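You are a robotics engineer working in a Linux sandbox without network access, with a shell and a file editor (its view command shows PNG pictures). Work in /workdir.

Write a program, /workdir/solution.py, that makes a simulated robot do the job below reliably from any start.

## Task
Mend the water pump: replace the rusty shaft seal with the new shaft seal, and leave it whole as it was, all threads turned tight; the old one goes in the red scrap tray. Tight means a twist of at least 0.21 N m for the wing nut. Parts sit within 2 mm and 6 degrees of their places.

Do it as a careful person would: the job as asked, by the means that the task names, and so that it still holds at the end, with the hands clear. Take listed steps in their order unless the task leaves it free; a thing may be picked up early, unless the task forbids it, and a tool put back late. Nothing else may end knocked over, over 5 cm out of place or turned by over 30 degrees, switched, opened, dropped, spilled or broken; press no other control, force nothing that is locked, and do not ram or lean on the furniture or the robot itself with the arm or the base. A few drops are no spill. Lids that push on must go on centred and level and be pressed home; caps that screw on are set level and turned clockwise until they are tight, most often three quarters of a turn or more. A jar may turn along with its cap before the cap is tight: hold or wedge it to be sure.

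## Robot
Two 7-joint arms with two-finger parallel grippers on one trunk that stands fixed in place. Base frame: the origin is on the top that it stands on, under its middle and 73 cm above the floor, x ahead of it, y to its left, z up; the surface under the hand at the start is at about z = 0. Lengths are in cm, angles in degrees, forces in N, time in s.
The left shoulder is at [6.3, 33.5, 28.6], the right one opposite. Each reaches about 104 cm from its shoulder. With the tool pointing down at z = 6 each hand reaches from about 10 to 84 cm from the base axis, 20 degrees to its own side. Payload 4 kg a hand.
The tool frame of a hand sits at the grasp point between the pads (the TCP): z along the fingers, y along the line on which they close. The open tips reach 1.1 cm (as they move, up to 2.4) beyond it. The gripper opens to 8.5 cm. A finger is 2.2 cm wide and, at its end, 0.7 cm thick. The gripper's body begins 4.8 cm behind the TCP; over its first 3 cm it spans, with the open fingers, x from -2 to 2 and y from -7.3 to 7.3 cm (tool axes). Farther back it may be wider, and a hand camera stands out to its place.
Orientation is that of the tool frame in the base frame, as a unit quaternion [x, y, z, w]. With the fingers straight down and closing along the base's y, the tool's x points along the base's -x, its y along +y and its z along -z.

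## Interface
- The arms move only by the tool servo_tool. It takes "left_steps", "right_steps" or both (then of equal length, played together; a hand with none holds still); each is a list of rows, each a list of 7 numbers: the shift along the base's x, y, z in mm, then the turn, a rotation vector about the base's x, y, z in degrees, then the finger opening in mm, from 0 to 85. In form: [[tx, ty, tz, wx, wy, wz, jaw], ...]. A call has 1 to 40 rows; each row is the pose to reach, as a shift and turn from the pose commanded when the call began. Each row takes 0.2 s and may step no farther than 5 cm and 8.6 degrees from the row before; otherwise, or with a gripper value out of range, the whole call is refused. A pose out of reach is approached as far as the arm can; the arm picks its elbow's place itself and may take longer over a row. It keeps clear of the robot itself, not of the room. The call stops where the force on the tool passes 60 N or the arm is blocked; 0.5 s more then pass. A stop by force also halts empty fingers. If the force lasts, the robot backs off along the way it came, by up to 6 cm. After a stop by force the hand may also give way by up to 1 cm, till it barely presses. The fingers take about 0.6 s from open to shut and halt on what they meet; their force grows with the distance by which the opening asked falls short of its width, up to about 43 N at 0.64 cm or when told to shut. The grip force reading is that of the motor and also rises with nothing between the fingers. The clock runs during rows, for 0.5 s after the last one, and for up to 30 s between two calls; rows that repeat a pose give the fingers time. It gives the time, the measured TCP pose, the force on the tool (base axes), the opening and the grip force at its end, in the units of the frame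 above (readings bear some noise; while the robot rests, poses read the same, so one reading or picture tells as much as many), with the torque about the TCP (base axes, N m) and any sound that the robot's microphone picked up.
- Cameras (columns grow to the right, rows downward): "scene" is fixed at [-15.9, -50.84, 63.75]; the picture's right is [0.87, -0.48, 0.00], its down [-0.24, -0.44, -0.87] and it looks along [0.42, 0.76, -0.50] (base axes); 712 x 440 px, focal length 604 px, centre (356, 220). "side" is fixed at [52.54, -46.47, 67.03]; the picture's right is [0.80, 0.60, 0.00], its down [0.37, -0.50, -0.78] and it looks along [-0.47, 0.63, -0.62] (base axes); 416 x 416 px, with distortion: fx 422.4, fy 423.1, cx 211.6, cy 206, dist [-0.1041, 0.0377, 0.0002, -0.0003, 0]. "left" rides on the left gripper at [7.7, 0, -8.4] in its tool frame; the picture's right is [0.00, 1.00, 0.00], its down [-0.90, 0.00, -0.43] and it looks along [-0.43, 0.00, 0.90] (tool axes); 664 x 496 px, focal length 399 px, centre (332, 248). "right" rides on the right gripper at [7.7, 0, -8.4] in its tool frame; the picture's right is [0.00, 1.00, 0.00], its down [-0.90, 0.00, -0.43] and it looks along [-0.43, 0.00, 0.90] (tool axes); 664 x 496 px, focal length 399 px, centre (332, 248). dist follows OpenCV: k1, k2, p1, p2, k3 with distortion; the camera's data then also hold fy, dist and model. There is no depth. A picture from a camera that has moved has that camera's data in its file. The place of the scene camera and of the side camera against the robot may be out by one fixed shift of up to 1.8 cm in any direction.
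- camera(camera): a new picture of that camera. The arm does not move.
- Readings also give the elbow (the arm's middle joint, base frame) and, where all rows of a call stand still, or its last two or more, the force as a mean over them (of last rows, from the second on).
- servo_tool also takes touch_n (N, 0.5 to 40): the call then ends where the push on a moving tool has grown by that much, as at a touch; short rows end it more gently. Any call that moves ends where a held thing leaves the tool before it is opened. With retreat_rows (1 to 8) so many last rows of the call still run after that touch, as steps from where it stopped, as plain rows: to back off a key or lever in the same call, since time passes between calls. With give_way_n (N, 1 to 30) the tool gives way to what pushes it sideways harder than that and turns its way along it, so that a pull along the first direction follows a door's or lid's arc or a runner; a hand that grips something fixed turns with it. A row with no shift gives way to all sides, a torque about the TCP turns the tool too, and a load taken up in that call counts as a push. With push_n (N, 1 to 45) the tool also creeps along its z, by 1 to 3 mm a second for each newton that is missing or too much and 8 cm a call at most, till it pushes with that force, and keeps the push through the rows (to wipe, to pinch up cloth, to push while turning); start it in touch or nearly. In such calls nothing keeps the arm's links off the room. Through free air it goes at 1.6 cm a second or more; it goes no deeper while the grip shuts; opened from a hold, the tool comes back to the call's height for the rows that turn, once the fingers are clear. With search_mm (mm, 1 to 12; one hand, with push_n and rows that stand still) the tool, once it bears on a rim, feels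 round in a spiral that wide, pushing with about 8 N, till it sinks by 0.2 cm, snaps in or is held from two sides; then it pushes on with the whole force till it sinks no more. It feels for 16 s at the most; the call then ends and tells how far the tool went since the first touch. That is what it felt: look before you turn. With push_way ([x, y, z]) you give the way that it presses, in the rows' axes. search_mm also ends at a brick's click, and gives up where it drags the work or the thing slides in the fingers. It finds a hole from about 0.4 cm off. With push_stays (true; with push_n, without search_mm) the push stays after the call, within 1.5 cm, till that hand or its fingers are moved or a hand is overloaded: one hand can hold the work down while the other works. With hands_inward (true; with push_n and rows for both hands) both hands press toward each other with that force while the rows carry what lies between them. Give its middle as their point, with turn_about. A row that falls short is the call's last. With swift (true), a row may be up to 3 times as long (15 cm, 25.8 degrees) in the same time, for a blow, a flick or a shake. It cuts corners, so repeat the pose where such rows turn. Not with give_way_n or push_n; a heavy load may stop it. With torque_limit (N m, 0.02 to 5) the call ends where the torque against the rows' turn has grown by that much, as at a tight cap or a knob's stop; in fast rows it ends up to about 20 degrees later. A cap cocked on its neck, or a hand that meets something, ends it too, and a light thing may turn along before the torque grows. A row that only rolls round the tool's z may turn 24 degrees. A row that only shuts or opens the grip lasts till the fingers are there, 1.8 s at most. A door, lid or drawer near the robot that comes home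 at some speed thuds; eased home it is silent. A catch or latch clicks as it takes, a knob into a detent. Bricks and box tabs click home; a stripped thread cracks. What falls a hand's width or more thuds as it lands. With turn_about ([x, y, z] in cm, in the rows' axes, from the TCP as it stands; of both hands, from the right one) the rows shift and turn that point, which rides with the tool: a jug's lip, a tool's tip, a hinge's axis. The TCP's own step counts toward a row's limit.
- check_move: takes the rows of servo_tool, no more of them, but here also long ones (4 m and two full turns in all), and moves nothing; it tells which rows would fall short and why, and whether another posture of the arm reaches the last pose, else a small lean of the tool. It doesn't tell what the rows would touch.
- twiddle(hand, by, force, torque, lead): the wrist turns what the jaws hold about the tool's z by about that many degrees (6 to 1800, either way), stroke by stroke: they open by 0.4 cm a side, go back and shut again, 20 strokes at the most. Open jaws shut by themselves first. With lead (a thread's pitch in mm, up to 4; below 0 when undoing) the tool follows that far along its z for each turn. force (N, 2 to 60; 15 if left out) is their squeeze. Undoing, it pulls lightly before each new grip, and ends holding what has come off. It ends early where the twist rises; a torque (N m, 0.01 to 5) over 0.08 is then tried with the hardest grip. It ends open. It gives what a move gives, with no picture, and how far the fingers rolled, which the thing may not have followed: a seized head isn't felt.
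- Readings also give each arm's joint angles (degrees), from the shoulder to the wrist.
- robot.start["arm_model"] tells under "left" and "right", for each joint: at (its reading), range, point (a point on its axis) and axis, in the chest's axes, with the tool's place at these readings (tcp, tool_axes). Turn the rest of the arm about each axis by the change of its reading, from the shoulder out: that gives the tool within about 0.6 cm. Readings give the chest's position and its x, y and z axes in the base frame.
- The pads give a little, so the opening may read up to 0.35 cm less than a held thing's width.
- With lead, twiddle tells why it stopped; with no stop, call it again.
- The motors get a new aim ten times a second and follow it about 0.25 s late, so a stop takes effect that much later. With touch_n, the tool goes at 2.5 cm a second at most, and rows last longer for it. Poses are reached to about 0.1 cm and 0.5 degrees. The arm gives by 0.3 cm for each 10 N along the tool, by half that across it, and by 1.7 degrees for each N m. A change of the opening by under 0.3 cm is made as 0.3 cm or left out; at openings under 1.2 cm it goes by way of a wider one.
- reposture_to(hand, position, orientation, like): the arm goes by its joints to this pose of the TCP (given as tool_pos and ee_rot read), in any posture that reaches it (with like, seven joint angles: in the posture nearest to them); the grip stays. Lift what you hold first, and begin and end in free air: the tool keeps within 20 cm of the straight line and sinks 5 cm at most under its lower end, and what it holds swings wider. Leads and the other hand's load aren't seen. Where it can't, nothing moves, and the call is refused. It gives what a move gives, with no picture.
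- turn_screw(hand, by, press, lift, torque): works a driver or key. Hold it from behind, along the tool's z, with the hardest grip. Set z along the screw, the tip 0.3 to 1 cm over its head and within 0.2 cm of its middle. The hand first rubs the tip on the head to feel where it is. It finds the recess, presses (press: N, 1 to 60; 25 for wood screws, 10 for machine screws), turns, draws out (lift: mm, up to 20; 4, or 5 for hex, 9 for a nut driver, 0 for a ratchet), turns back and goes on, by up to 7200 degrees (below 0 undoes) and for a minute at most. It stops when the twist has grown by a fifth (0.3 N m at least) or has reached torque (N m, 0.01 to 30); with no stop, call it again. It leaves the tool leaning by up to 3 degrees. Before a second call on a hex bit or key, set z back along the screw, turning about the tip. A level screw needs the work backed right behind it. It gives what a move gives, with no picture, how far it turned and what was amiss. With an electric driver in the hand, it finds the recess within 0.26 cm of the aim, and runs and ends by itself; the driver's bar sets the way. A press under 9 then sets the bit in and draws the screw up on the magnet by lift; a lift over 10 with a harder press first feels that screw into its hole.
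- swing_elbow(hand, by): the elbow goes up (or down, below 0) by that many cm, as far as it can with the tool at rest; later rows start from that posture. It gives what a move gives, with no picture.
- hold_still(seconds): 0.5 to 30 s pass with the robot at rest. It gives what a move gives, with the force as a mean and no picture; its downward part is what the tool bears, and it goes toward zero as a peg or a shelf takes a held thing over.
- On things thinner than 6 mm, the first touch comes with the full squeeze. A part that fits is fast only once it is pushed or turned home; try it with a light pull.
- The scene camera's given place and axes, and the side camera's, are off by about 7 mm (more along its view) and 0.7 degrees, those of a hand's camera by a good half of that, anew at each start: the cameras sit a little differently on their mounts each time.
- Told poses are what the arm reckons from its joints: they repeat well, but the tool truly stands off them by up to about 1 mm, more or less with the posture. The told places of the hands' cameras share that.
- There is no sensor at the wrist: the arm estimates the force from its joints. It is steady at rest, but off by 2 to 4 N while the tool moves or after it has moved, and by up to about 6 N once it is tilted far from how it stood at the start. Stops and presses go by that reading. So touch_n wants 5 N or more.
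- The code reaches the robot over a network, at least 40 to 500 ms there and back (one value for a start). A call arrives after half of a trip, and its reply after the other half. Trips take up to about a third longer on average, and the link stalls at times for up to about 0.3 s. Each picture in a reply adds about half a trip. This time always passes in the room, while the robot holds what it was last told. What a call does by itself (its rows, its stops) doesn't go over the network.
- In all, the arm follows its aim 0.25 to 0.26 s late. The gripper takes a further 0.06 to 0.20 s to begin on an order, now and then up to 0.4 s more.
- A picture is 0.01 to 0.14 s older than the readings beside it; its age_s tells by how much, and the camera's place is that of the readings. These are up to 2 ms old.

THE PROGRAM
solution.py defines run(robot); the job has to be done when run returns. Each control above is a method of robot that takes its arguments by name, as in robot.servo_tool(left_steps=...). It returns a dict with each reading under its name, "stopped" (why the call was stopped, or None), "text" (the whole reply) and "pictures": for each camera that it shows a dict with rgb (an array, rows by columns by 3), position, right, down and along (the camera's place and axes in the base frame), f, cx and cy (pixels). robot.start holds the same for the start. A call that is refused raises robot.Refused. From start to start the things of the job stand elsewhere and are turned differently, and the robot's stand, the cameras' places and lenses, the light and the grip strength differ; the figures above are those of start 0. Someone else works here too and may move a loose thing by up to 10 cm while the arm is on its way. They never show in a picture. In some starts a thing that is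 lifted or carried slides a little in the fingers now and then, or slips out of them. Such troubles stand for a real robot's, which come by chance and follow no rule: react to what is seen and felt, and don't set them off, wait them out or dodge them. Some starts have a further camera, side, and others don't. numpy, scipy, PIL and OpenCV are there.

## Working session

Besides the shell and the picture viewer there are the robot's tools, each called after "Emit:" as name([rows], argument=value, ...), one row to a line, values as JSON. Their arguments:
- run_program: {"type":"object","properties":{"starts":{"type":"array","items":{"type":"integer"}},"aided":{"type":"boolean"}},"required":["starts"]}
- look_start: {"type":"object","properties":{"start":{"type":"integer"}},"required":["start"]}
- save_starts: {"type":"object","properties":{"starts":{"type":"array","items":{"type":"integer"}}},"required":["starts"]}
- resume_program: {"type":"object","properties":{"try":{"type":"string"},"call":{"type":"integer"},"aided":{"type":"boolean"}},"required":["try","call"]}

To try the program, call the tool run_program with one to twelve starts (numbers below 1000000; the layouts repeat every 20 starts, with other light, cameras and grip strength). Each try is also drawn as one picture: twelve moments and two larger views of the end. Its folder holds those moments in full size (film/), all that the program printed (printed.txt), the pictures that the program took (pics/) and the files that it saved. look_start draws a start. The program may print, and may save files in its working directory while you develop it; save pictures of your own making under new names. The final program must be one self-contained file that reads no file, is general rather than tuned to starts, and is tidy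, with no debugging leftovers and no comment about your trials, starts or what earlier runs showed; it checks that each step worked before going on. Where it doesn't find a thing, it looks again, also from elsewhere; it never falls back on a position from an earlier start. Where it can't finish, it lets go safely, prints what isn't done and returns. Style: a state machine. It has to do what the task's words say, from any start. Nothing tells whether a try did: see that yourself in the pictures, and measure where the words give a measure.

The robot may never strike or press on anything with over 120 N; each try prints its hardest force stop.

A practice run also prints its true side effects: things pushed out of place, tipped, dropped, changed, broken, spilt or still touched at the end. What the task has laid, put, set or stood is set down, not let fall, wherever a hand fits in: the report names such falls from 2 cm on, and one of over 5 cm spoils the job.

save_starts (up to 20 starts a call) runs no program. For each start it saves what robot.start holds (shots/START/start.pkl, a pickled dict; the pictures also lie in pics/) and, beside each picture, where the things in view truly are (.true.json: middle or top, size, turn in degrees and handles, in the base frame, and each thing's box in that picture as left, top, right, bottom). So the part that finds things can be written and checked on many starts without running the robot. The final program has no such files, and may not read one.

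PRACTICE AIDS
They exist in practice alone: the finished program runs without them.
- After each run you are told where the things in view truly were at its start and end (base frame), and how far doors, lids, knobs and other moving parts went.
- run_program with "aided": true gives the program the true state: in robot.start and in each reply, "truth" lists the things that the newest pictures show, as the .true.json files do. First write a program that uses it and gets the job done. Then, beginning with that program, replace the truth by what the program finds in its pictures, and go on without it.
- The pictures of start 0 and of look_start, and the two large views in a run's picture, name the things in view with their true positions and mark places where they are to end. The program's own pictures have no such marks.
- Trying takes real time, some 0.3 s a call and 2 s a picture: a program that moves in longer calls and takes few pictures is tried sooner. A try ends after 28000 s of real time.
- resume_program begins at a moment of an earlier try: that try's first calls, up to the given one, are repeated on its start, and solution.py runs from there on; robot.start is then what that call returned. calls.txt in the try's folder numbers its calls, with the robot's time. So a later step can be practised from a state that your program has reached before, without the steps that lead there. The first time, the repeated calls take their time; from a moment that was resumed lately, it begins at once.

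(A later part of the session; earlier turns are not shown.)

```bash
cd /workdir && cat src/g_job.py
```

```text
# ------------------------------------------------------------ the state machine

TO_PUMP, TO_TRAY, TO_BENCH, TO_OPEN = "pump", "tray", "bench", "open"
OVERVIEWS = [((27, 16.5, 47), 0), ((30, 22, 50), 25), ((20, 14, 50), -20)]
PUMP_TOUR = [(-4, -12, 1), (-12, 0, 1), (-4, 12, 1), (11, 0, 1), (0, 0, 14)]
BENCH_TOUR = [(5, -20), (-8, -14), (30, -25), (25, -42), (48, -38), (40, 0),
              (30, 25), (48, 35), (25, 42), (5, 20), (-8, 14)]
AWKWARDNESS = (0, 4, 17, 32, 55, 80, 110, 300)
PITCH, THREAD_TURNS = 0.1, 6
THREAD_TOP = NUT_SEAT + PITCH * THREAD_TURNS
PINCH_HEIGHT = 2.62

# The fingers turn a wing nut like a spanner: SPANNER_GAP apart, with the wings between them.
# The wings then pry them open with about 30 N for each N m of twist.
SPANNER_GAP, SPANNER_PLAY, SPANNER_HEIGHT = 1.2, 19.0, 3.55
SEATED_SQUEEZE, TIGHT_SQUEEZE = 3.0, 14.5
TIGHT_TWIST = 0.21


class Job:
    """Each state is a method that returns the next one."""

    def __init__(self, robot):
        self.robot = robot
        self.arms = [Arm(robot, "left"), Arm(robot, "right")]
        self.scene = Scene()
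        self.planner = Planner(self.arms, self.scene)
        self.arm = self.main_arm = self.arms[0]
        self.thing = self.target = self.grasp = self.goal = None
        self.sure_hold = False
        self.overviews, self.shunned, self.tries = [], [], Counter()
        self.tour, self.views, self.examined = [], [], []

    def run(self):
        state = self.survey
        last_steps = {self.give_up: self.let_go, self.let_go: self.withdraw, self.withdraw: self.report}
        while state:
            try:
                state = state()
            except (Setback, self.robot.Refused) as trouble:
                print(f"{state.__name__}: {trouble}")
                state = last_steps.get(state, self.recover)
            except Stuck as trouble:
                print(f"Giving up: {trouble}.")
                state = self.give_up

    def count(self, what, limit):
        """Keeps a step from being tried without end."""
        self.tries[what] += 1
        if self.tries[what] > limit:
            raise Stuck(f"could not {what}")
        return self.tries[what]

    def look(self):
        view = self.arm.look()
        if self.arm.lens.calibrated:
            self.scene.review(view)
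        return view

    def use(self, arm):
        """Makes this the working arm."""
        if arm is not self.arm:
            self.planner.travel(self.arm, self.planner.rest_pose(self.arm))
            self.arm = arm
        if not arm.lens.calibrated:
            self.calibrate()

    def calibrate(self):
        """Finds the working camera's true place, and the pump's, from views all round the pump."""
        arm, scene = self.arm, self.scene
        views = [view for view in self.overviews if view.lens is arm.lens]
        for k, offset in enumerate(((-3, 3), (3, -3), (-3, -3), (3, 3))):
            point = scene.pump((*offset, 24.5))
            wanted = heading(point - arm.shoulder) - arm.sign * (50 + 85 * k)
            tools = [tool_pose(point + UP * h, wanted + d) for d in (0, 20, -20, 40, -40) for h in (0, 6)]
            free = [t for t in tools if arm.reaches(t) and self.planner.gaps(arm, [t], arm.width).min() > 2.5]
            if free:
                self.planner.travel(arm, free[0])
                views.append(arm.look())
        arm.lens.offset = np.mean([view.offset for view in views], 0)
        scene.shift_pump(fit(views, scene.assembly(), scene.pump, (1, 1, 0, 0, 0, 5), span=1.5, lens=arm.lens))
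        if sum(view.edge_score(scene.assembly()) > 0.45 for view in views) < 3:
            raise Setback("the pictures of the pump do not agree")
        arm.lens.calibrated = True
        for view in views:
            scene.review(view)
        self.overviews = []

    # ---- finding things

    def survey(self):
        """Looks over the bench with both hands and finds the pump."""
        (x, y, z), yaw = OVERVIEWS[self.count("find the pump", len(OVERVIEWS)) - 1]
        scene = self.scene
        for arm in self.arms:
            arm.swing(tool_pose((x, -arm.sign * y, z), arm.sign * yaw, 15))
        views = [arm.look() for arm in self.arms]
        self.overviews += views
        scene.leaflet = find_leaflet(self.overviews)
        found = best(f for view in views for f in detect(view, KINDS["pump"], scene.fixtures()))
        if not found or found[0][0] < SURE:
            return self.survey
        pump = found[0][1]
        scene.place_pump(upright(*pump.t[:2], 0, pump.yaw))
        for view in self.overviews:
            scene.note_bench(view)
        self.arm = self.main_arm = min(self.arms, key=lambda arm: abs(apart(arm.shoulder, pump.t) - 48))
        self.calibrate()
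        return self.choose

    def look_at(self, points, views):
        """Adds a picture of the points to the views, from a place that none of them was taken from."""
        for arm in (self.main_arm, self.planner.other(self.main_arm)):
            for tool in self.planner.lookouts(arm, points, self.thing):
                if all(apart(tool(CAMERA_MOUNT.t), view.pose.t) > 12 for view in views):
                    self.use(arm)
                    if arm.jaw < WIDE_OPEN and self.planner.gaps(arm, [arm.pose], WIDE_OPEN).min() > 0.5:
                        arm.set_jaw(WIDE_OPEN)
                    self.planner.travel(arm, tool)
                    views.append(self.look())
                    return

    def examine(self, point, views):
        """Looks at a sighting from three sides, and fits the thing to these pictures."""
        thing, others = self.thing, self.scene.bodies(self.thing)
        guess = Pose(point - thing.kind.middle)
        close = [view for view in views if view.scale_at(point) > 10 and view.covers(thing.kind, guess, others)]
        for _ in range(3 - len(close)):
            self.look_at(guess(thing.kind.cloud), close)
        if len(close) > 1 and thing.state != LOOSE:
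            self.scene.relocate(thing, close[-4:])

    def search(self):
        """Lists where to look for a lost thing: round where it was, then all over the bench."""
        thing, scene = self.thing, self.scene
        self.count(f"find the {thing.name}", 12)
        self.tour = [(*thing.middle[:2], scene.top_at(thing.middle) + 1)] * 3 if thing.pose else []
        self.tour += [scene.pump(point) for point in PUMP_TOUR] + [(x, y, 1) for x, y in BENCH_TOUR]
        self.views, self.examined = [], []
        return self.scan

    def scan(self):
        """Looks at the next place of the tour, and more closely at whatever may be the thing."""
        thing, scene, views = self.thing, self.scene, self.views
        self.look_at(np.array([self.tour.pop(0)]), views)
        if len(views) > 2 and thing.state != LOOSE:
            scene.find_on_pin(thing, views[-4:])
            for point in sightings(views[-6:], thing.kind, scene.bodies(thing)):
                if thing.state != LOOSE and all(apart(point, other) > 3 for other in self.examined):
                    self.examined.append(point)
                    self.examine(point, views)
        if thing.state == LOOSE:
            self.tour = []
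        elif not self.tour:
            self.count(f"find the {thing.name} anywhere", 1)
        return self.choose

    # ---- deciding

    def choose(self):
        """Takes the next step from the state that the pump is in."""
        scene = self.scene
        if self.tour:
            return self.scan
        strays = scene.those(FALLEN) + [t for t in scene.things if t.astray and t is not scene.old_seal]
        if strays:
            self.thing, self.target = strays[0], TO_BENCH
        elif scene.old_seal.state == MOUNTED:
            stack = (*scene.nuts, scene.cover, scene.impeller, scene.old_seal)
            self.thing = next(thing for thing in stack if thing.state == MOUNTED)
            self.target = TO_TRAY if self.thing is scene.old_seal else TO_BENCH
        elif not scene.scrapped():
            self.thing, self.target = scene.old_seal, TO_TRAY
        elif scene.unfinished():
            self.thing, self.target = scene.unfinished()[0], TO_PUMP
        else:
            return self.withdraw
        if self.target == TO_TRAY and scene.tray.state == MISSING:
            self.thing = scene.tray
        if self.thing.state in (MISSING, FALLEN):
            return self.search
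        if self.thing.state == MOUNTED and self.target == TO_PUMP:
            return self.tighten if self.thing.threaded else self.start_thread
        return self.undo if self.thing.threaded else self.plan

    def goals(self, grasp):
        """Groups of poses in which the thing may be let go from that grasp, the better groups first."""
        scene, thing = self.scene, self.thing
        if self.target == TO_PUMP:
            seat = scene.pump @ thing.seat
            if thing not in scene.nuts:
                return [[seat]] if thing.kind.period else placings([seat.t], [Pose()])
            sweep = self.planner.sweep(self.main_arm, thing)
            return [[upright(*seat.t[:2], THREAD_TOP, sweep[1] - back + half) for half in (0, 180)]
                    for back in (10, 50) if sweep]
        if self.target == TO_TRAY:
            spots = [scene.tray.pose((x, 0, TRAY_FLOOR)) for x in (0, 2.5, -2.5)]
        else:
            spots = scene.free_spots(thing, self.main_arm)
        return placings(spots, stances(thing.kind, grasp, 180 if self.target == TO_OPEN else thing.kind.sway))

    def is_shunned(self, arm, tool):
        return any(arm is other and apart(tool.t, t.t) < 2 and np.linalg.norm(spin_of(tool.R @ t.R.T)) < 20
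                   for other, t in self.shunned)

    def plan(self):
        """Picks an arm and a grasp. What can't go all the way goes by the bench, or first into the open."""
        thing, main, other = self.thing, self.main_arm, self.planner.other(self.main_arm)
        self.count(f"bring the {thing.name} to the {self.target}", 16)
        routes = [(TO_PUMP, main, 17)] if self.target == TO_PUMP else []
        routes += [(TO_TRAY, main, 300)] if self.target == TO_TRAY else []
        routes += [(target, arm, 300) for arm in (main, other)
                   for target in (TO_BENCH, TO_OPEN)[:1 + thing.astray]]
        routes.sort(key=lambda route: sum(arm is route[1] for arm, _ in self.shunned) // 3)
        every = list(grasps(thing.kind, thing.pose))
        for self.target, arm, limit in routes:
            for low, high in zip(AWKWARDNESS, AWKWARDNESS[1:]):
                options = [g for g in every if low <= g.awkwardness < min(high, limit)
                           and not self.is_shunned(arm, thing.pose @ g)]
                self.grasp = self.planner.transfer(arm, thing, options, self.goals)
                if self.grasp:
                    self.use(arm)
                    return self.approach
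        return self.make_room

    def make_room(self):
        """Where no grasp is left: moves a neighbour away, or allows those that failed once more."""
        thing, scene, tried = self.thing, self.scene, self.shunned
        self.shunned = []
        for nearness, self.thing in best((t.kind.radius - apart(t.middle, thing.middle), t)
                                         for t in scene.those(LOOSE) if t not in (thing, scene.tray)):
            if nearness > -7:
                self.target = TO_BENCH
                return self.plan
        if not tried:
            raise Stuck(f"no hand can get at the {thing.name}")
        return self.choose

    # ---- moving a thing

    def approach(self):
        """Goes to the thing and makes sure that it is still there."""
        arm, thing, planner = self.arm, self.thing, self.planner
        tool = thing.pose @ self.grasp
        self.shunned.append((arm, tool))
        arm.set_jaw(self.grasp.opening)
        lookout = tool.raised(HOVER)
        if thing.state == LOOSE and not planner.in_view(lookout, thing.cloud, thing):
            lookout = next(planner.lookouts(arm, thing.cloud, thing), lookout)
        planner.travel(arm, lookout)
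        view = self.look()
        if thing.state == MOUNTED:
            self.scene.inspect(view, thing)
        self.shunned.pop()
        now = thing.pose @ self.grasp
        moved = apart(now.t, tool.t) > 1 or np.linalg.norm(spin_of(now.R @ tool.R.T)) > 20
        free = np.isfinite(planner.crowding(arm, thing.pose, self.grasp, margin=-0.05))
        return self.take if thing.state in (MOUNTED, LOOSE) and free and not moved else self.choose

    def take(self):
        """Closes on the thing and lifts it clear."""
        arm, thing = self.arm, self.thing
        tool, state = thing.pose @ self.grasp, thing.state
        self.shunned.append((arm, tool))
        if np.linalg.norm(arm.pose.t - tool.raised(HOVER).t) > 2:
            self.planner.travel(arm, tool.raised(HOVER))
        arm.glide(tool.raised(HOVER - 1.5))
        if arm.feel(tool.t[2], 10) < 0.2:
            arm.set_jaw(0)
        self.sure_hold = abs(arm.width - self.grasp.width) < 0.35 and not thing.astray
        if arm.jaw or arm.width < 0.2 or state == MOUNTED and not self.sure_hold:
            thing.state = MOUNTED if state == MOUNTED else FALLEN
            raise Setback(f"the fingers did not get the {thing.name}")
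        thing.state, arm.load_width, self.shunned = HELD, arm.width, []
        foot = thing.kind.lowest(thing.pose)
        if foot > 5 and arm.feel(tool.t[2] + max(thing.pin_top - foot, 0) + 0.5, 15) > 0.3:
            arm.glide(tool)
            thing.state, thing.threaded = state, state == MOUNTED and thing in self.scene.nuts
            raise Setback(f"the {thing.name} does not come off")
        arm.glide(arm.pose.raised(2.2), step=1)
        return self.carry if self.sure_hold else self.find_hold

    def find_hold(self):
        """Looks how a thing that may have tumbled as the fingers shut now sits between them."""
        arm, kind = self.arm, self.thing.kind
        view = arm.look()
        middle = (view.tool @ self.grasp.inverse())(kind.middle)
        found = [(score, Grasp(pose.inverse() @ view.tool, arm.width))
                 for score, pose in locate([view], kind, middle, self.scene.bodies(self.thing))]
        found = [(score - misfit(kind, grasp) / 4, grasp) for score, grasp in found]
        _, self.grasp = best([*found, (SURE - 0.1, Grasp(self.grasp, arm.width))])[0]
        return self.carry

    def check_hold(self, view):
        """Measures how the thing sits in the fingers; tells whether that worked."""
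        thing, tool = self.thing, view.tool
        others, expected = self.scene.bodies(thing), tool @ self.grasp.inverse()
        guesses = [expected.turned(yaw) for yaw in ((0, -7, 7) if thing.kind.period else (0,))]
        (score, thing.pose), (slid, pose) = (
            best(settle([view], thing.kind, guess, freedom, others, span, tool.R) for guess in guesses)[0]
            for freedom, span in ((GRIPPED, 0.3), (SLID, 1.2)))
        if slid > score + 0.06:
            score, thing.pose = slid, pose
        if score > SURE - 0.15:
            self.grasp = Grasp(thing.pose.inverse() @ tool, self.grasp.width)
        return score > SURE - 0.15

    def carry(self):
        """Brings the thing over the best goal that there is a way to."""
        arm, thing, grasp = self.arm, self.thing, self.grasp
        self.count(f"carry the {thing.name}", 30)
        thing.pose, load = arm.pose @ grasp.inverse(), (thing.kind.shape, grasp.inverse())
        for self.goal in islice(self.planner.landings(arm, thing, grasp, self.goals(grasp)), 12):
            rise = thing.pin_top - self.goal.t[2] + 2.2 if self.target == TO_PUMP else HOVER
            tool = (self.goal @ grasp).raised(rise)
            if self.planner.way(arm, tool, load):
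                self.planner.travel(arm, tool, load)
                return self.line_up if self.target == TO_PUMP else self.check_spot
        self.target = TO_OPEN if self.target == TO_BENCH else TO_BENCH
        return self.carry

    def line_up(self):
        """Measures the held thing and the pump in one picture."""
        scene, view = self.scene, self.arm.look()
        if not self.check_hold(view):
            self.target = TO_BENCH
            return self.carry
        scene.refit_pump(view)
        self.goal = Pose((scene.pump @ self.thing.seat).t, self.goal.R).at_height(self.goal.t[2])
        return self.mount

    def check_spot(self):
        """Makes sure that the held thing can be set down where the hand is."""
        arm, thing, scene = self.arm, self.thing, self.scene
        view, tray, planned = arm.look(), scene.tray.pose, self.goal
        self.sure_hold &= self.check_hold(view)
        scene.review(view)
        if self.target == TO_TRAY and (scene.tray.state != LOOSE or apart(tray.t, scene.tray.pose.t) > 0.7):
            self.target = TO_TRAY if scene.tray.state == LOOSE else TO_BENCH
            return self.carry
        held = arm.pose.raised(-HOVER) @ self.grasp.inverse()
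        self.goal = held.raised(max(thing.kind.lowest(planned) - thing.kind.lowest(held), 0))
        room = distance_to(scene.bodies(thing), self.goal.raised(0.6)(thing.kind.shape.corners), 1).min()
        free = room > 0.5 and np.isfinite(self.planner.crowding(arm, self.goal, self.grasp, thing))
        return self.set_down if free and held.lean < planned.lean + 12 else self.carry

    def release(self, pose, state):
        self.thing.pose, self.thing.state = pose, state
        self.arm.set_jaw(self.grasp.opening)
        self.arm.lift(HOVER)

    def set_down(self):
        """Lowers the thing till it touches, and lets go."""
        arm, thing, goal = self.arm, self.thing, self.goal
        early = all(arm.feel((goal @ self.grasp).t[2] - 0.8, force) > 1.5 for force in (6, 9))
        stands = self.sure_hold and goal.lean < 15 and not early
        self.release(upright(*goal.t[:2], self.scene.floor(thing, goal.t), goal.yaw), LOOSE if stands else FALLEN)
        self.look()
        return self.choose

    def mount(self):
        """Slips the thing over its shaft or studs and presses it home."""
        arm, thing, scene = self.arm, self.thing, self.scene
        tool = self.goal @ self.grasp
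        above = tool.raised(thing.pin_top - self.goal.t[2] + 0.8)
        arm.glide(above, step=0.8)
        if arm.feel(tool.t[2] - 0.5, 7) > 0.9:
            arm.find_hole()
        if arm.pose.t[2] > tool.t[2] + 0.4:
            arm.glide(arm.pose.at_height(above.t[2] + 1.4), step=0.8)
            return self.carry
        if thing is scene.new_seal:
            arm.feel(tool.t[2] - 1.5, 24)
        self.release(self.goal, MOUNTED)
        if abs(scene.inspect(arm.look(), thing) - self.goal.t[2]) > 0.2:
            thing.state = LOOSE
            raise Setback(f"the {thing.name} is not on its seat")
        return self.choose

    # ---- the wing nuts

    def over_nut(self, way, across):
        """Goes over the nut, ready to turn it that way. Gives the hand's yaw and where it has to stop."""
        arm, nut = self.main_arm, self.thing
        self.use(arm)
        sweep = self.planner.sweep(arm, nut)
        if not sweep:
            raise Stuck(f"there is no room to turn the {nut.name}")
        first, last = sweep[::way]

        def aligned():
            return first + way * (way * (nut.pose.yaw + across - first) % 180)

        arm.set_jaw(NUT_OPENING)
        self.planner.travel(arm, tool_pose(nut.pose.t + UP * (HOVER + 2.5), aligned()))
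        self.scene.inspect(arm.look(), nut)
        arm.roll(aligned() - (first + wrap(arm.pose.yaw - first - way * 90) + way * 90))
        arm.glide(tool_pose(nut.pose.t + UP * (HOVER + 0.5), aligned()))
        return aligned(), first, last

    def fit_spanner(self, way):
        yaw, first, last = self.over_nut(way, 90 + way * 10)
        if self.arm.feel(self.thing.pose.t[2] + SPANNER_HEIGHT, 10) > 0.2:
            raise Setback(f"the fingers met something over the {self.thing.name}")
        return last - yaw, way * min(abs(last - first), 170 + SPANNER_PLAY)

    def drive(self, angle, **options):
        """Turns the spanner by the angle, following the thread. Tells how much of it is left."""
        arm, nut = self.arm, self.thing
        start = arm.pose
        arm.roll(angle, PITCH * angle / 380, None if arm.jaw == SPANNER_GAP else SPANNER_GAP, **options)
        left = angle / 2 - wrap(arm.pose.yaw - start.yaw - angle / 2)
        nut.pose = upright(*nut.pose.t[:2], arm.pose.t[2] - SPANNER_HEIGHT,
                           arm.pose.yaw - 90 - np.sign(angle) * SPANNER_PLAY)
        return left

    def leave_nut(self):
        """Lets go of the nut and tells the height of its foot."""
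        self.arm.set_jaw(NUT_OPENING)
        self.arm.glide(self.arm.pose.raised(HOVER - 1), step=2)
        return self.scene.inspect(self.arm.look(), self.thing)

    def undo(self):
        """Turns a nut off its thread; it stays loose on the stud."""
        arm, nut = self.arm, self.thing
        self.count(f"undo the {nut.name}", 5)
        angle, stroke = self.fit_spanner(1)
        nut.tight = False
        needed = 360 * max(THREAD_TOP - nut.pose.t[2], 0) / PITCH + 180
        for _ in range(60):
            left = self.drive(angle)
            needed -= angle - left
            angle = left
            if left < 10:
                if needed < 0:
                    break
                top = THREAD_TOP + SPANNER_HEIGHT
                arm.roll(left - stroke, min(top - arm.pose.t[2], 0), NUT_OPENING)
                needed, angle = needed + stroke - 180, stroke
        nut.threaded = self.leave_nut() < THREAD_TOP - 0.15
        return self.choose

    def start_thread(self):
        """Presses a nut lightly on its thread and turns it in."""
        arm, nut = self.arm, self.thing
        self.count(f"start the {nut.name} on its thread", 5)
        yaw, _, last = self.over_nut(-1, 0)
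        if arm.feel(nut.pose.t[2] + PINCH_HEIGHT, 10) > 0.2:
            raise Setback(f"the fingers met something over the {nut.name}")
        arm.set_jaw(0)
        arm.glide(arm.pose.raised(-0.08))
        arm.roll(last - yaw, -0.07)
        nut.pose = upright(*nut.pose.t, arm.pose.yaw)
        nut.threaded = True
        self.leave_nut()
        return self.run_down

    def run_down(self):
        """Spins a started nut down to about a turn over its seat."""
        arm, nut = self.arm, self.thing
        angle, stroke = self.fit_spanner(-1)
        for k in range(2 * THREAD_TURNS - 2):
            if k:
                arm.roll(-stroke, 0, NUT_OPENING)
            if self.drive(stroke if k else angle, torque_limit=0.5) < -5 or arm.squeeze > SEATED_SQUEEZE:
                break
        nut.threaded = self.leave_nut() < THREAD_TOP - 0.02 * k
        return self.choose

    def tighten(self):
        """Turns a nut on in small steps till its twist pries the fingers hard enough."""
        arm, nut = self.arm, self.thing
        self.count(f"tighten the {nut.name}", 6)
        angle, stroke = self.fit_spanner(-1)
        arm.set_jaw(SPANNER_GAP)
        for _ in range(90):
            if arm.squeeze >= TIGHT_SQUEEZE:
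                break
            if angle > -3:
                arm.roll(angle - stroke, 0, NUT_OPENING)
                arm.set_jaw(SPANNER_GAP)
                angle = stroke
            step = max(angle, -4 if arm.squeeze > SEATED_SQUEEZE else -18)
            angle -= step - self.drive(step)
        firm, loaded = arm.squeeze >= TIGHT_SQUEEZE, arm.twist()
        arm.set_jaw(NUT_OPENING)
        twist, height = loaded - arm.twist(), self.leave_nut()
        print(f"The {nut.name} took a twist of {twist:.2f} N m.")
        nut.threaded = height < THREAD_TOP - 0.1
        nut.tight = firm and twist > TIGHT_TWIST and height < NUT_SEAT + 0.2
        return self.choose

    # ---- setbacks and the end

    def recover(self):
        """Backs off after a setback and takes stock of the hand."""
        self.count("get past the setbacks", 30)
        arm, thing = self.arm, self.thing
        if not self.main_arm.lens.calibrated:
            return self.survey
        if thing and thing.state == HELD:
            arm.set_jaw(0)
            thing.pose = arm.pose @ self.grasp.inverse()
            if arm.width > 0.2:
                arm.load_width = arm.width
                arm.lift(3)
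                return self.carry
            thing.state = FALLEN
        if arm.jaw <= SPANNER_GAP:
            arm.set_jaw(NUT_OPENING if arm.jaw else arm.width + SLACK)
        arm.lift(HOVER if arm.pose.t[2] < 22 else 0)
        self.look()
        return self.choose

    def give_up(self):
        """Brings what the hand still holds over the bare bench."""
        arm, thing = self.arm, self.thing
        if thing and thing.state == HELD:
            spots = self.scene.free_spots(thing, arm)
            tools = [tool_pose((*spot, 18), arm.pose.yaw + yaw) for spot in spots for yaw in (0, 90, 180, 270)]
            for tool in islice(filter(arm.reaches, tools), 1):
                self.planner.travel(arm, tool, (thing.kind.shape, self.grasp.inverse()))
        return self.let_go

    def let_go(self):
        """Lowers what the hand still holds till it touches, and opens the fingers."""
        arm = self.arm
        if self.thing and self.thing.state == HELD:
            arm.follow(line(arm.pose, arm.pose.at_height(2), 0.5), checked=False, touch_n=7)
        arm.set_jaw(min(arm.width + 2.5, WIDE_OPEN))
        return self.withdraw

    def withdraw(self):
        self.arm.feel(max(self.arm.pose.t[2], 30), 15)
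        return self.report

    def report(self):
        scene = self.scene
        left = [f"the {thing.name} is not " + ("tight" if thing.state == MOUNTED else "on the pump")
                for thing in scene.unfinished()]
        left += ["the rusty seal is not in the scrap tray"] * (not scene.scrapped())
        print("Not done: " + "; ".join(left) + "." if left else "The pump is mended.")


def run(robot):
    Job(robot).run()
```

```bash
cd /workdir && cat src/d_arm.py src/f_plan.py
```

```text
# ---------------------------------------------------------------------- arms

SHOULDER_HEIGHT, UPPER_ARM, FOREARM, HAND = 28.6, 42.1, 31.4, 30.95
WIDE_OPEN = 8.5
SLACK = 1.3
STRIDE = 3.2
FINGER_BALLS = 24


class Setback(Exception):
    """A step did not work; the job goes on from where things now are."""


class Stuck(Exception):
    """The job cannot be finished."""


def tool_pose(point, yaw, tilt=0.0):
    """The fingers pointing down, leant by tilt about the line on which they close."""
    return Pose(point, turn("z", yaw) @ turn("y", 180 + tilt))


def parts(path):
    """The path in equal pieces that each fit into one call."""
    return np.array_split(np.array(path, object), len(path) // 21 + 1)


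def hand_balls(width):
    """Balls (x, y, z, radius) in the tool frame that hold the hand; those of the fingers first."""
    w, tip = width / 2, tip_reach(width - SLACK)
    finger = [(1.08, w, tip, 0), (1.08, w + 0.7, tip, 0), (0.7, w + 0.35, tip - 0.4, 0.4),
              (0.55, w + 0.7, tip - 1.5, 0.7), (0.4, w + 0.9, tip - 3.0, 0.9), (0.4, w + 1.85, -2.8, 1.6),
              (0.3, 0.6 * w + 3.1, -4.7, 2.0), (0.3, 4.8, -7, 2.2)]
    fingers = [(a * x, b * y, z, r) for x, y, z, r in finger for a in (1, -1) for b in (1, -1)]
    barrel = [(0, 0, -z, 4) for z in np.arange(10.5, 25, 2)] + [(0, 0, -27, 4.8), (0, 0, -HAND, 5.6)]
    plug = [*product([-4.4], (-0.7, 0.7), (-9.1, -10.9), [1.15]), *product([-5.4], (-1.6, 1.6), (-8.2, -11.8), [0.1])]
    cameras = [(8.2, 0, -9.75, 1.5), (7.2, 0, -10.2, 1.4), (8.4, 0, -11.5, 1.6), (4.9, 0, -11.9, 1.1),
               *[(6.2, y, -15.3, 1.75) for y in np.linspace(-3.4, 3.4, 5)]]
    return np.array(fingers + barrel + plug + cameras)


class Arm:
    """One arm. Its pose and jaw are those last commanded; lengths are in cm."""

    def __init__(self, robot, side):
        self.robot, self.side = robot, side
        self.sign = 1 if side == "right" else -1
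        self.shoulder = np.array([6.2, -33.2 * self.sign, SHOULDER_HEIGHT])
        self.lens = Lens()
        self.reply = robot.start
        self.pose, self.jaw = self.measured, min(self.width, WIDE_OPEN)
        self.load_width = 0.0
        self.trail = []

    def reading(self, name):
        return self.reply[f"{self.side}_{name}"]

    @property
    def measured(self):
        return Pose(self.reading("tool_pos"), Rotation.from_quat(self.reading("ee_rot")).as_matrix())

    @property
    def width(self):
        return self.reading("width")

    @property
    def squeeze(self):
        return self.reading("grasp_force")

    def posture(self, tool):
        """Angles of trunk, shoulder, elbow and the three of the wrist, with the elbow on top."""
        wrist = tool((0, 0, -HAND)) - self.shoulder
        cos = np.clip((wrist @ wrist - UPPER_ARM ** 2 - FOREARM ** 2) / (2 * UPPER_ARM * FOREARM), -1, 1)
        elbow = np.degrees(np.arccos(cos))
        shoulder = (heading((wrist[2], np.hypot(*wrist[:2])))
                    - heading((UPPER_ARM + FOREARM * cos, FOREARM * np.sqrt(1 - cos ** 2))))
        m = turn("y", -shoulder - elbow) @ turn("z", -heading(wrist)) @ tool.R @ turn("z", 180)
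        return np.array([heading(wrist), shoulder, elbow,
                         heading(m[:, 2]), Pose(R=m).lean, heading((-m[2, 0], m[2, 1]))])

    def reaches(self, tool):
        trunk, _, elbow, twist, bend, roll = self.posture(tool)
        return abs(trunk) < 165 and 18 < elbow < 142 and abs(twist) < 110 and 12 < bend < 112 and abs(roll) < 168

    def links(self, angles):
        """The tool's pose, the wrist and the elbow in a posture."""
        trunk, shoulder, elbow, twist, bend, roll = angles
        upper = Pose(self.shoulder, turn("z", trunk) @ turn("y", shoulder))
        fore = upper @ Pose(UP * UPPER_ARM, turn("y", elbow))
        hand = fore @ Pose(UP * FOREARM, turn("z", twist) @ turn("y", bend) @ turn("z", roll - 180))
        return hand @ Pose(UP * HAND), hand.t, fore.t

    def drawn_in(self, trunk, roll):
        """The tool's pose with the upper arm upright and the hand hanging high over the bench."""
        return self.links((trunk, 4, 79, 0, 97, roll))[0]

    def arc(self, start, end):
        """Tool poses on the straight way of the joints from start (left out) to end."""
        postures = np.linspace(self.posture(start), self.posture(end), int(self.effort(start, end) / 7.5) + 2)
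        return [self.links(angles)[0] for angles in postures[1:]]

    def effort(self, start, end):
        """How far the joints have to go, the slow ones counting more."""
        return np.linalg.norm((self.posture(end) - self.posture(start)) * (2.2, 2, 1.5, 1, 1, 1))

    def look(self):
        picture = self.robot.camera(camera=self.side)["pictures"][self.side]
        return View(picture, self.measured.t, self.width, self.lens)

    def servo(self, rows, checked=True, **options):
        """Plays rows of shift (mm), turn and opening (mm); tells whether they were stopped."""
        rows = np.array(rows, float)
        self.reply = self.robot.servo_tool(**{f"{self.side}_steps": rows.tolist()}, **options)
        self.pose = Pose(self.pose.t + rows[-1, :3] / 10, spin(rows[-1, 3:6]) @ self.pose.R)
        stopped = bool(self.reply["stopped"])
        if stopped or not checked:
            self.pose = self.measured
        elif not self.is_at(self.pose):
            self.pose = self.measured
            raise Setback(f"the {self.side} arm fell short")
        self.check_load()
        return stopped

    def check_load(self):
        if self.width < self.load_width / 3 - 0.1:
            self.load_width = 0.0
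            raise Setback(f"the {self.side} hand has lost what it held")

    def is_at(self, tool):
        now = self.measured
        return np.linalg.norm(now.t - tool.t) < 0.8 and np.linalg.norm(spin_of(now.R @ tool.R.T)) < 5

    def follow(self, path, **options):
        """Goes through the poses; tells whether it was stopped on the way."""
        for part in parts(path):
            rows = [[*10 * (p.t - self.pose.t), *spin_of(p.R @ self.pose.R.T), 10 * self.jaw] for p in part]
            if self.servo(rows, **options):
                return True
        return False

    def glide(self, *tools, step=STRIDE, **options):
        """Goes through free air, straight from pose to pose."""
        if self.follow(lines((self.pose, *tools), step), **options):
            raise Setback(f"the {self.side} arm was stopped")

    def lift(self, height):
        """Backs off upward, as far as it can."""
        self.follow(line(self.pose, self.pose.raised(height), 1.4), checked=False)

    def feel(self, z, force):
        """Goes straight up or down to height z or to a touch; tells how far short it ended."""
        start = self.pose
        self.follow(line(start, start.at_height(z), 0.35), touch_n=force)
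        self.pose = start.at_height(self.pose.t[2])
        return abs(self.pose.t[2] - z)

    def find_hole(self):
        """Feels round with a light push till what the hand holds sinks."""
        if not self.follow([self.pose] * 3, checked=False, push_n=8, push_way=[0, 0, -1], search_mm=3):
            self.lift(1.5)

    def twist(self):
        """The torque about the vertical on the resting hand, in N m."""
        readings = []
        for _ in range(3):
            self.reply = self.robot.hold_still(seconds=0.5)
            readings.append(self.reading("torque")[2])
        return np.mean(readings)

    def set_jaw(self, width):
        self.jaw, self.load_width = width, 0.0
        self.follow([self.pose] * 2)

    def roll(self, degrees, rise=0.0, jaw=None, **options):
        """Sets the jaw, if given, then turns about the vertical; tells whether it was stopped."""
        n = int(abs(degrees) / 12.1) + 1
        self.jaw = self.jaw if jaw is None else jaw
        return self.servo([[0, 0, 10 * rise * k / n, 0, 0, degrees * k / n, 10 * self.jaw]
                           for k in range(1 if jaw is None else 0, n + 1)], **options)

    def swing(self, tool):
        """Goes to the pose by its joints and ends with the elbow on top."""
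        trunk, shoulder, elbow, twist, bend, roll = self.posture(tool).tolist()
        like = [self.sign * trunk, shoulder, 0.0, elbow, -self.sign * twist, bend, -self.sign * roll]
        self.reply = self.robot.reposture_to(hand=self.side, position=tool.t.tolist(), like=like,
                                             orientation=Rotation.from_matrix(tool.R).as_quat().tolist())
        self.pose = tool
        if self.reply["stopped"] or not self.is_at(tool):
            self.pose = self.measured
            raise Setback(f"the {self.side} arm did not get there")
        self.check_load()

    def raise_elbow(self):
        """Brings the elbow back on top if it has drifted aside."""
        if abs(self.reading("joint angles")[2]) > 5:
            self.swing(self.pose)


# ------------------------------------------------------------------ planning

HOVER = 5.0
NUT_OPENING = 4.5
RISES = (3, 7, 12, 17, 23, 30)


class Grasp(Pose):
    """The tool's pose in the frame of a thing that is that wide between the pads."""

    def __init__(self, pose, width, awkwardness=0.0):
        super().__init__(pose.t, pose.R)
        self.width, self.opening, self.awkwardness = width, width + SLACK, awkwardness


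def grasps(kind, pose):
    """All ways to take a thing as it lies, with the pads closing along a level line."""
    flat = abs(pose.lean - 90) > 75
    across = pose.R[:, 1] if flat else np.cross(UP, pose.R[:, 2])
    yaws = heading(across) - 90 + np.arange(0, 360, kind.step if flat else 15)
    for (rank, (point, size, drop)), yaw, tilt in product(enumerate(kind.handles), yaws, range(-50, 66, 5)):
        tool = pose.inverse() @ tool_pose(pose(point), yaw, tilt)
        closing, lean = tool.R[:, 1] * np.sign(size), np.radians(abs(tilt))
        if np.linalg.norm(closing) < 0.89:
            continue
        width = np.linalg.norm(unit(closing) * size)
        from_side = min(1.1, drop / 2 / (np.sin(lean) + 1e-6))
        from_tip = (drop - from_side * np.sin(lean)) / np.cos(lean)
        tool = tool @ Pose((np.sign(tilt) * (1.1 - from_side), 0, from_tip - tip_reach(width)))
        awkwardness = max(abs(tilt), 180 - tool.lean) + 25 * (rank > 0) + 40 * abs(size - width).min()
        for aside, higher in product((0, 0.5, -0.5) if abs(tilt) < 10 else (0,), (0, 0.25, 0.6, 0.95)):
            shift = aside * tool.R[:, 0] + higher * drop * pose.R[2]
            yield Grasp(tool.shifted(shift), width, awkwardness + 20 * abs(aside) + 19 * higher)


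def lack(pose, grasp):
    """How far the hand has to rise for its fingers to clear level ground; infinite if more of it is too low."""
    balls = hand_balls(grasp.opening)
    heights = (pose @ grasp)(balls[:, :3])[:, 2] - balls[:, 3]
    return max(0.12 - heights.min(), 0.0) if heights[FINGER_BALLS:].min() > 0.3 else np.inf


def stances(kind, grasp, sway):
    """Poses over level ground, leant by up to sway, in which the held thing can be let go."""
    axis = unit(np.cross(UP, grasp.R[:, 2]))
    leans = np.unique(np.minimum(np.arange(0, sway + 1, 9), int(180 - grasp.lean)))
    poses = [kind.grounded(spin(lean * axis)) for lean in leans]
    return [pose.raised(lack(pose, grasp)) for pose in poses if lack(pose, grasp) < 0.6]


def misfit(kind, grasp):
    """How far the pads would stand off the thing, or sink into it, in that grasp."""
    x, y, z = grasp.local(kind.shape.points).T
    between = y[(abs(x) < 1.1) & (z < tip_reach(grasp.width))]
    return abs(abs(between).max(initial=0) - grasp.width / 2)


def placings(spots, poses):
    """For each pose over level ground and each spot, the group of its turns about the vertical."""
    return [[upright(*spot, yaw=yaw) @ pose for yaw in range(0, 360, 20)] for pose in poses for spot in spots]


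class Planner:
    """Finds poses and ways that keep an arm clear of everything. One arm works at a time."""

    def __init__(self, arms, scene):
        self.arms, self.scene = arms, scene

    def other(self, arm):
        return self.arms[self.arms[0] is arm]

    def rest_heading(self, arm):
        return -arm.sign * np.clip(abs(heading(arm.shoulder - self.scene.pump.t)), 85, 135)

    def rest_pose(self, arm):
        """High up beside the robot, with the arm leaning away from the pump."""
        return arm.links((self.rest_heading(arm), REST_LEAN, 85 - REST_LEAN, 0, 95, 0))[0]

    def gaps(self, arm, tools, width, but=None, load=None):
        """For each tool pose, the gaps round the hand, the forearm and a body in the hand."""
        balls = hand_balls(width)
        if load:
            corners = load[1](load[0].corners[::4])
            balls = np.vstack([balls, np.c_[corners, np.zeros(len(corners))]])
        points = np.array([np.vstack([tool(balls[:, :3]), np.linspace(*arm.links(arm.posture(tool))[1:], 5)])
                           for tool in tools])
        own_shoulder = np.linalg.norm(points - arm.shoulder, axis=-1) - 9.5
        idle = self.other(arm)
        resting = upright(*idle.shoulder[:2], 0, self.rest_heading(idle))
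        bodies = self.scene.bodies(but, (MOUNTED, LOOSE)) + [(RESTING_ARM, resting), (BACKGROUND, Pose())]
        nearest = np.min([distance_to(bodies, points, 9), own_shoulder, points[..., 2]], 0)
        return nearest - np.r_[balls[:, 3], [5.5] * 5]

    def crowding(self, arm, pose, grasp, but=None, rise=HOVER, margin=0.2):
        """How tight it is for the hand to come down on a thing at that pose; infinite if it can't."""
        tools = [(pose @ grasp).raised(h) for h in np.linspace(0, rise, 4)]
        if not (arm.reaches(tools[0]) and arm.reaches(tools[-1])):
            return np.inf
        gaps = self.gaps(arm, tools, grasp.opening, but).min(0)
        free = gaps.min() > min(margin, 0.08) and gaps[FINGER_BALLS:].min() > margin
        return np.exp(-gaps / 1.2).sum() if free else np.inf

    def way(self, arm, goal, load=None):
        """A free way, straight up, across and straight down to the goal: the poses across, or None."""
        def gap(tools):
            return self.gaps(arm, tools, arm.width, load=load).min()

        def rises(tool):
            least = min(gap([tool]) - 0.1, 0.1)
            shafts = {h: line(tool, tool.raised(h), 2) for h in RISES}
            return [0] + [h for h, shaft in shafts.items() if all(map(arm.reaches, shaft)) and gap(shaft) > least]

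        start = arm.pose
        heights = sorted(product(rises(start), rises(goal)),
                         key=lambda h: sum(h) + 3 * max(start.t[2] + h[0], goal.t[2] + h[1]))
        ends = [[arm.drawn_in(trunk, posture[5]) for trunk in (posture[0], arm.sign * 55)]
                for posture in (arm.posture(start), arm.posture(goal))]
        detours = list(product(*ends))
        choices = [(2.2, ()), (1.2, ()), *product((2.2, 1.2), detours), *product([0.2], [(), *detours])]
        for (margin, detour), (up, down) in product(choices, heights):
            stops = [start.raised(up), *detour, goal.raised(down)]
            if gap(stops) > margin:
                across = stops[:1] + [tool for pair in zip(stops, stops[1:]) for tool in arm.arc(*pair)]
                if gap(across[::2]) > margin and gap(lines(across, 0.6 + margin, 4 * margin + 2)) > 0.8 * margin:
                    return across
        return None

    def steer(self, arm, tools, load):
        """Takes the hand through the poses; where it is narrow, slowly and by feel."""
        path = lines((arm.pose, *tools), STRIDE)
        gaps = self.gaps(arm, [arm.pose, *path], arm.width, load=load).min(1)
        for narrow, steps in groupby(range(len(path)), lambda i: gaps[i:i + 2].min() < 1.4):
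            stretch = [path[i] for i in steps]
            for part in parts(lines((arm.pose, *stretch), 1.6, 4.2) if narrow else stretch):
                arm.glide(*part, **({"touch_n": 15} if narrow else {}))
                arm.raise_elbow()

    def retrace(self, arm, load):
        """Takes the hand out of a corner by the way that it last came."""
        back = arm.arc(arm.pose, arm.trail[-1][-1]) + arm.trail.pop()[::-1] if arm.trail else []
        cornered = not self.way(arm, arm.drawn_in(arm.sign * 55, 0), load)
        if not (cornered and back) or self.gaps(arm, back, arm.width, load=load).min() < 0:
            raise Setback("there is no free way")
        self.steer(arm, back, load)

    def travel(self, arm, goal, load=None):
        """Moves the hand to the goal, up and over what is in the way."""
        idle = self.other(arm)
        if np.linalg.norm(idle.pose.t - self.rest_pose(idle).t) > 5:
            idle.swing(self.rest_pose(idle))
        arm.raise_elbow()
        while not (across := self.way(arm, goal, load)):
            self.retrace(arm, load)
        self.steer(arm, across, load)
        arm.trail.append(across)
        if across[-1].t[2] > goal.t[2] + 0.1:
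            self.steer(arm, [goal], load)

    def in_view(self, tool, points, but):
        """Whether most of the points are in sight of the camera of a hand at that pose."""
        return in_sight(tool(CAMERA_MOUNT.t), points, self.scene.bodies(but)).mean() > 0.75

    def lookouts(self, arm, points, but):
        """Free tool poses from which the camera has the points in sight, the handiest first."""
        for distance in (28, 38):
            back = Pose(-CAMERA_MOUNT(UP * distance))
            tools = [tool_pose(points.mean(0), yaw, tilt) @ back for yaw in range(0, 360, 15) for tilt in (-15, 0, 15)]
            for tool in sorted(filter(arm.reaches, tools), key=lambda tool: arm.effort(arm.pose, tool)):
                if self.gaps(arm, [tool], WIDE_OPEN).min() > 2.4 and self.in_view(tool, points, but):
                    yield tool

    def landings(self, arm, thing, grasp, goals):
        """Those of the goals at which the thing can be let go from that grasp, the best first."""
        for margin, group in product((2.4, 0.4), goals):
            reached = [pose for pose in group if arm.reaches(pose @ grasp)]
            for pose in sorted(reached, key=lambda pose: arm.effort(thing.pose @ grasp, pose @ grasp)):
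                if np.isfinite(self.crowding(arm, pose, grasp, thing, HOVER + 3, margin)):
                    yield pose

    def transfer(self, arm, thing, options, goals):
        """The best of the grasps that takes the thing to one of the goals that it has for that grasp."""
        rated = []
        for grasp in options:
            cost, tool = self.crowding(arm, thing.pose, grasp), (thing.pose @ grasp).raised(HOVER)
            if np.isfinite(cost):
                blind = thing.state == LOOSE and not self.in_view(tool, thing.cloud, thing)
                rated.append((-cost - grasp.awkwardness / 5 - 10 * blind - arm.effort(arm.pose, tool) / 400, grasp))
        return next((g for _, g in best(rated, len(rated)) if any(self.landings(arm, thing, g, goals(g)))), None)

    def sweep(self, arm, nut):
        """The least and greatest yaw between which the hand can turn to and fro over a nut."""
        point = (self.scene.pump @ nut.seat).t + UP * 3.3
        yaws = heading(point - arm.shoulder) + np.arange(12.5, 350, 5)
        tools = [tool_pose(point, yaw) for yaw in yaws]
        free = (self.gaps(arm, tools, NUT_OPENING, nut).min(1) > 0.05) & [arm.reaches(t) for t in tools]
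        for n in range(39, 31, -1):
            firsts = [i for i in range(len(yaws) - n) if free[i:i + n + 1].all()]
            if firsts:
                i = firsts[len(firsts) // 2]
                return yaws[i], yaws[i + n]
        return None
```

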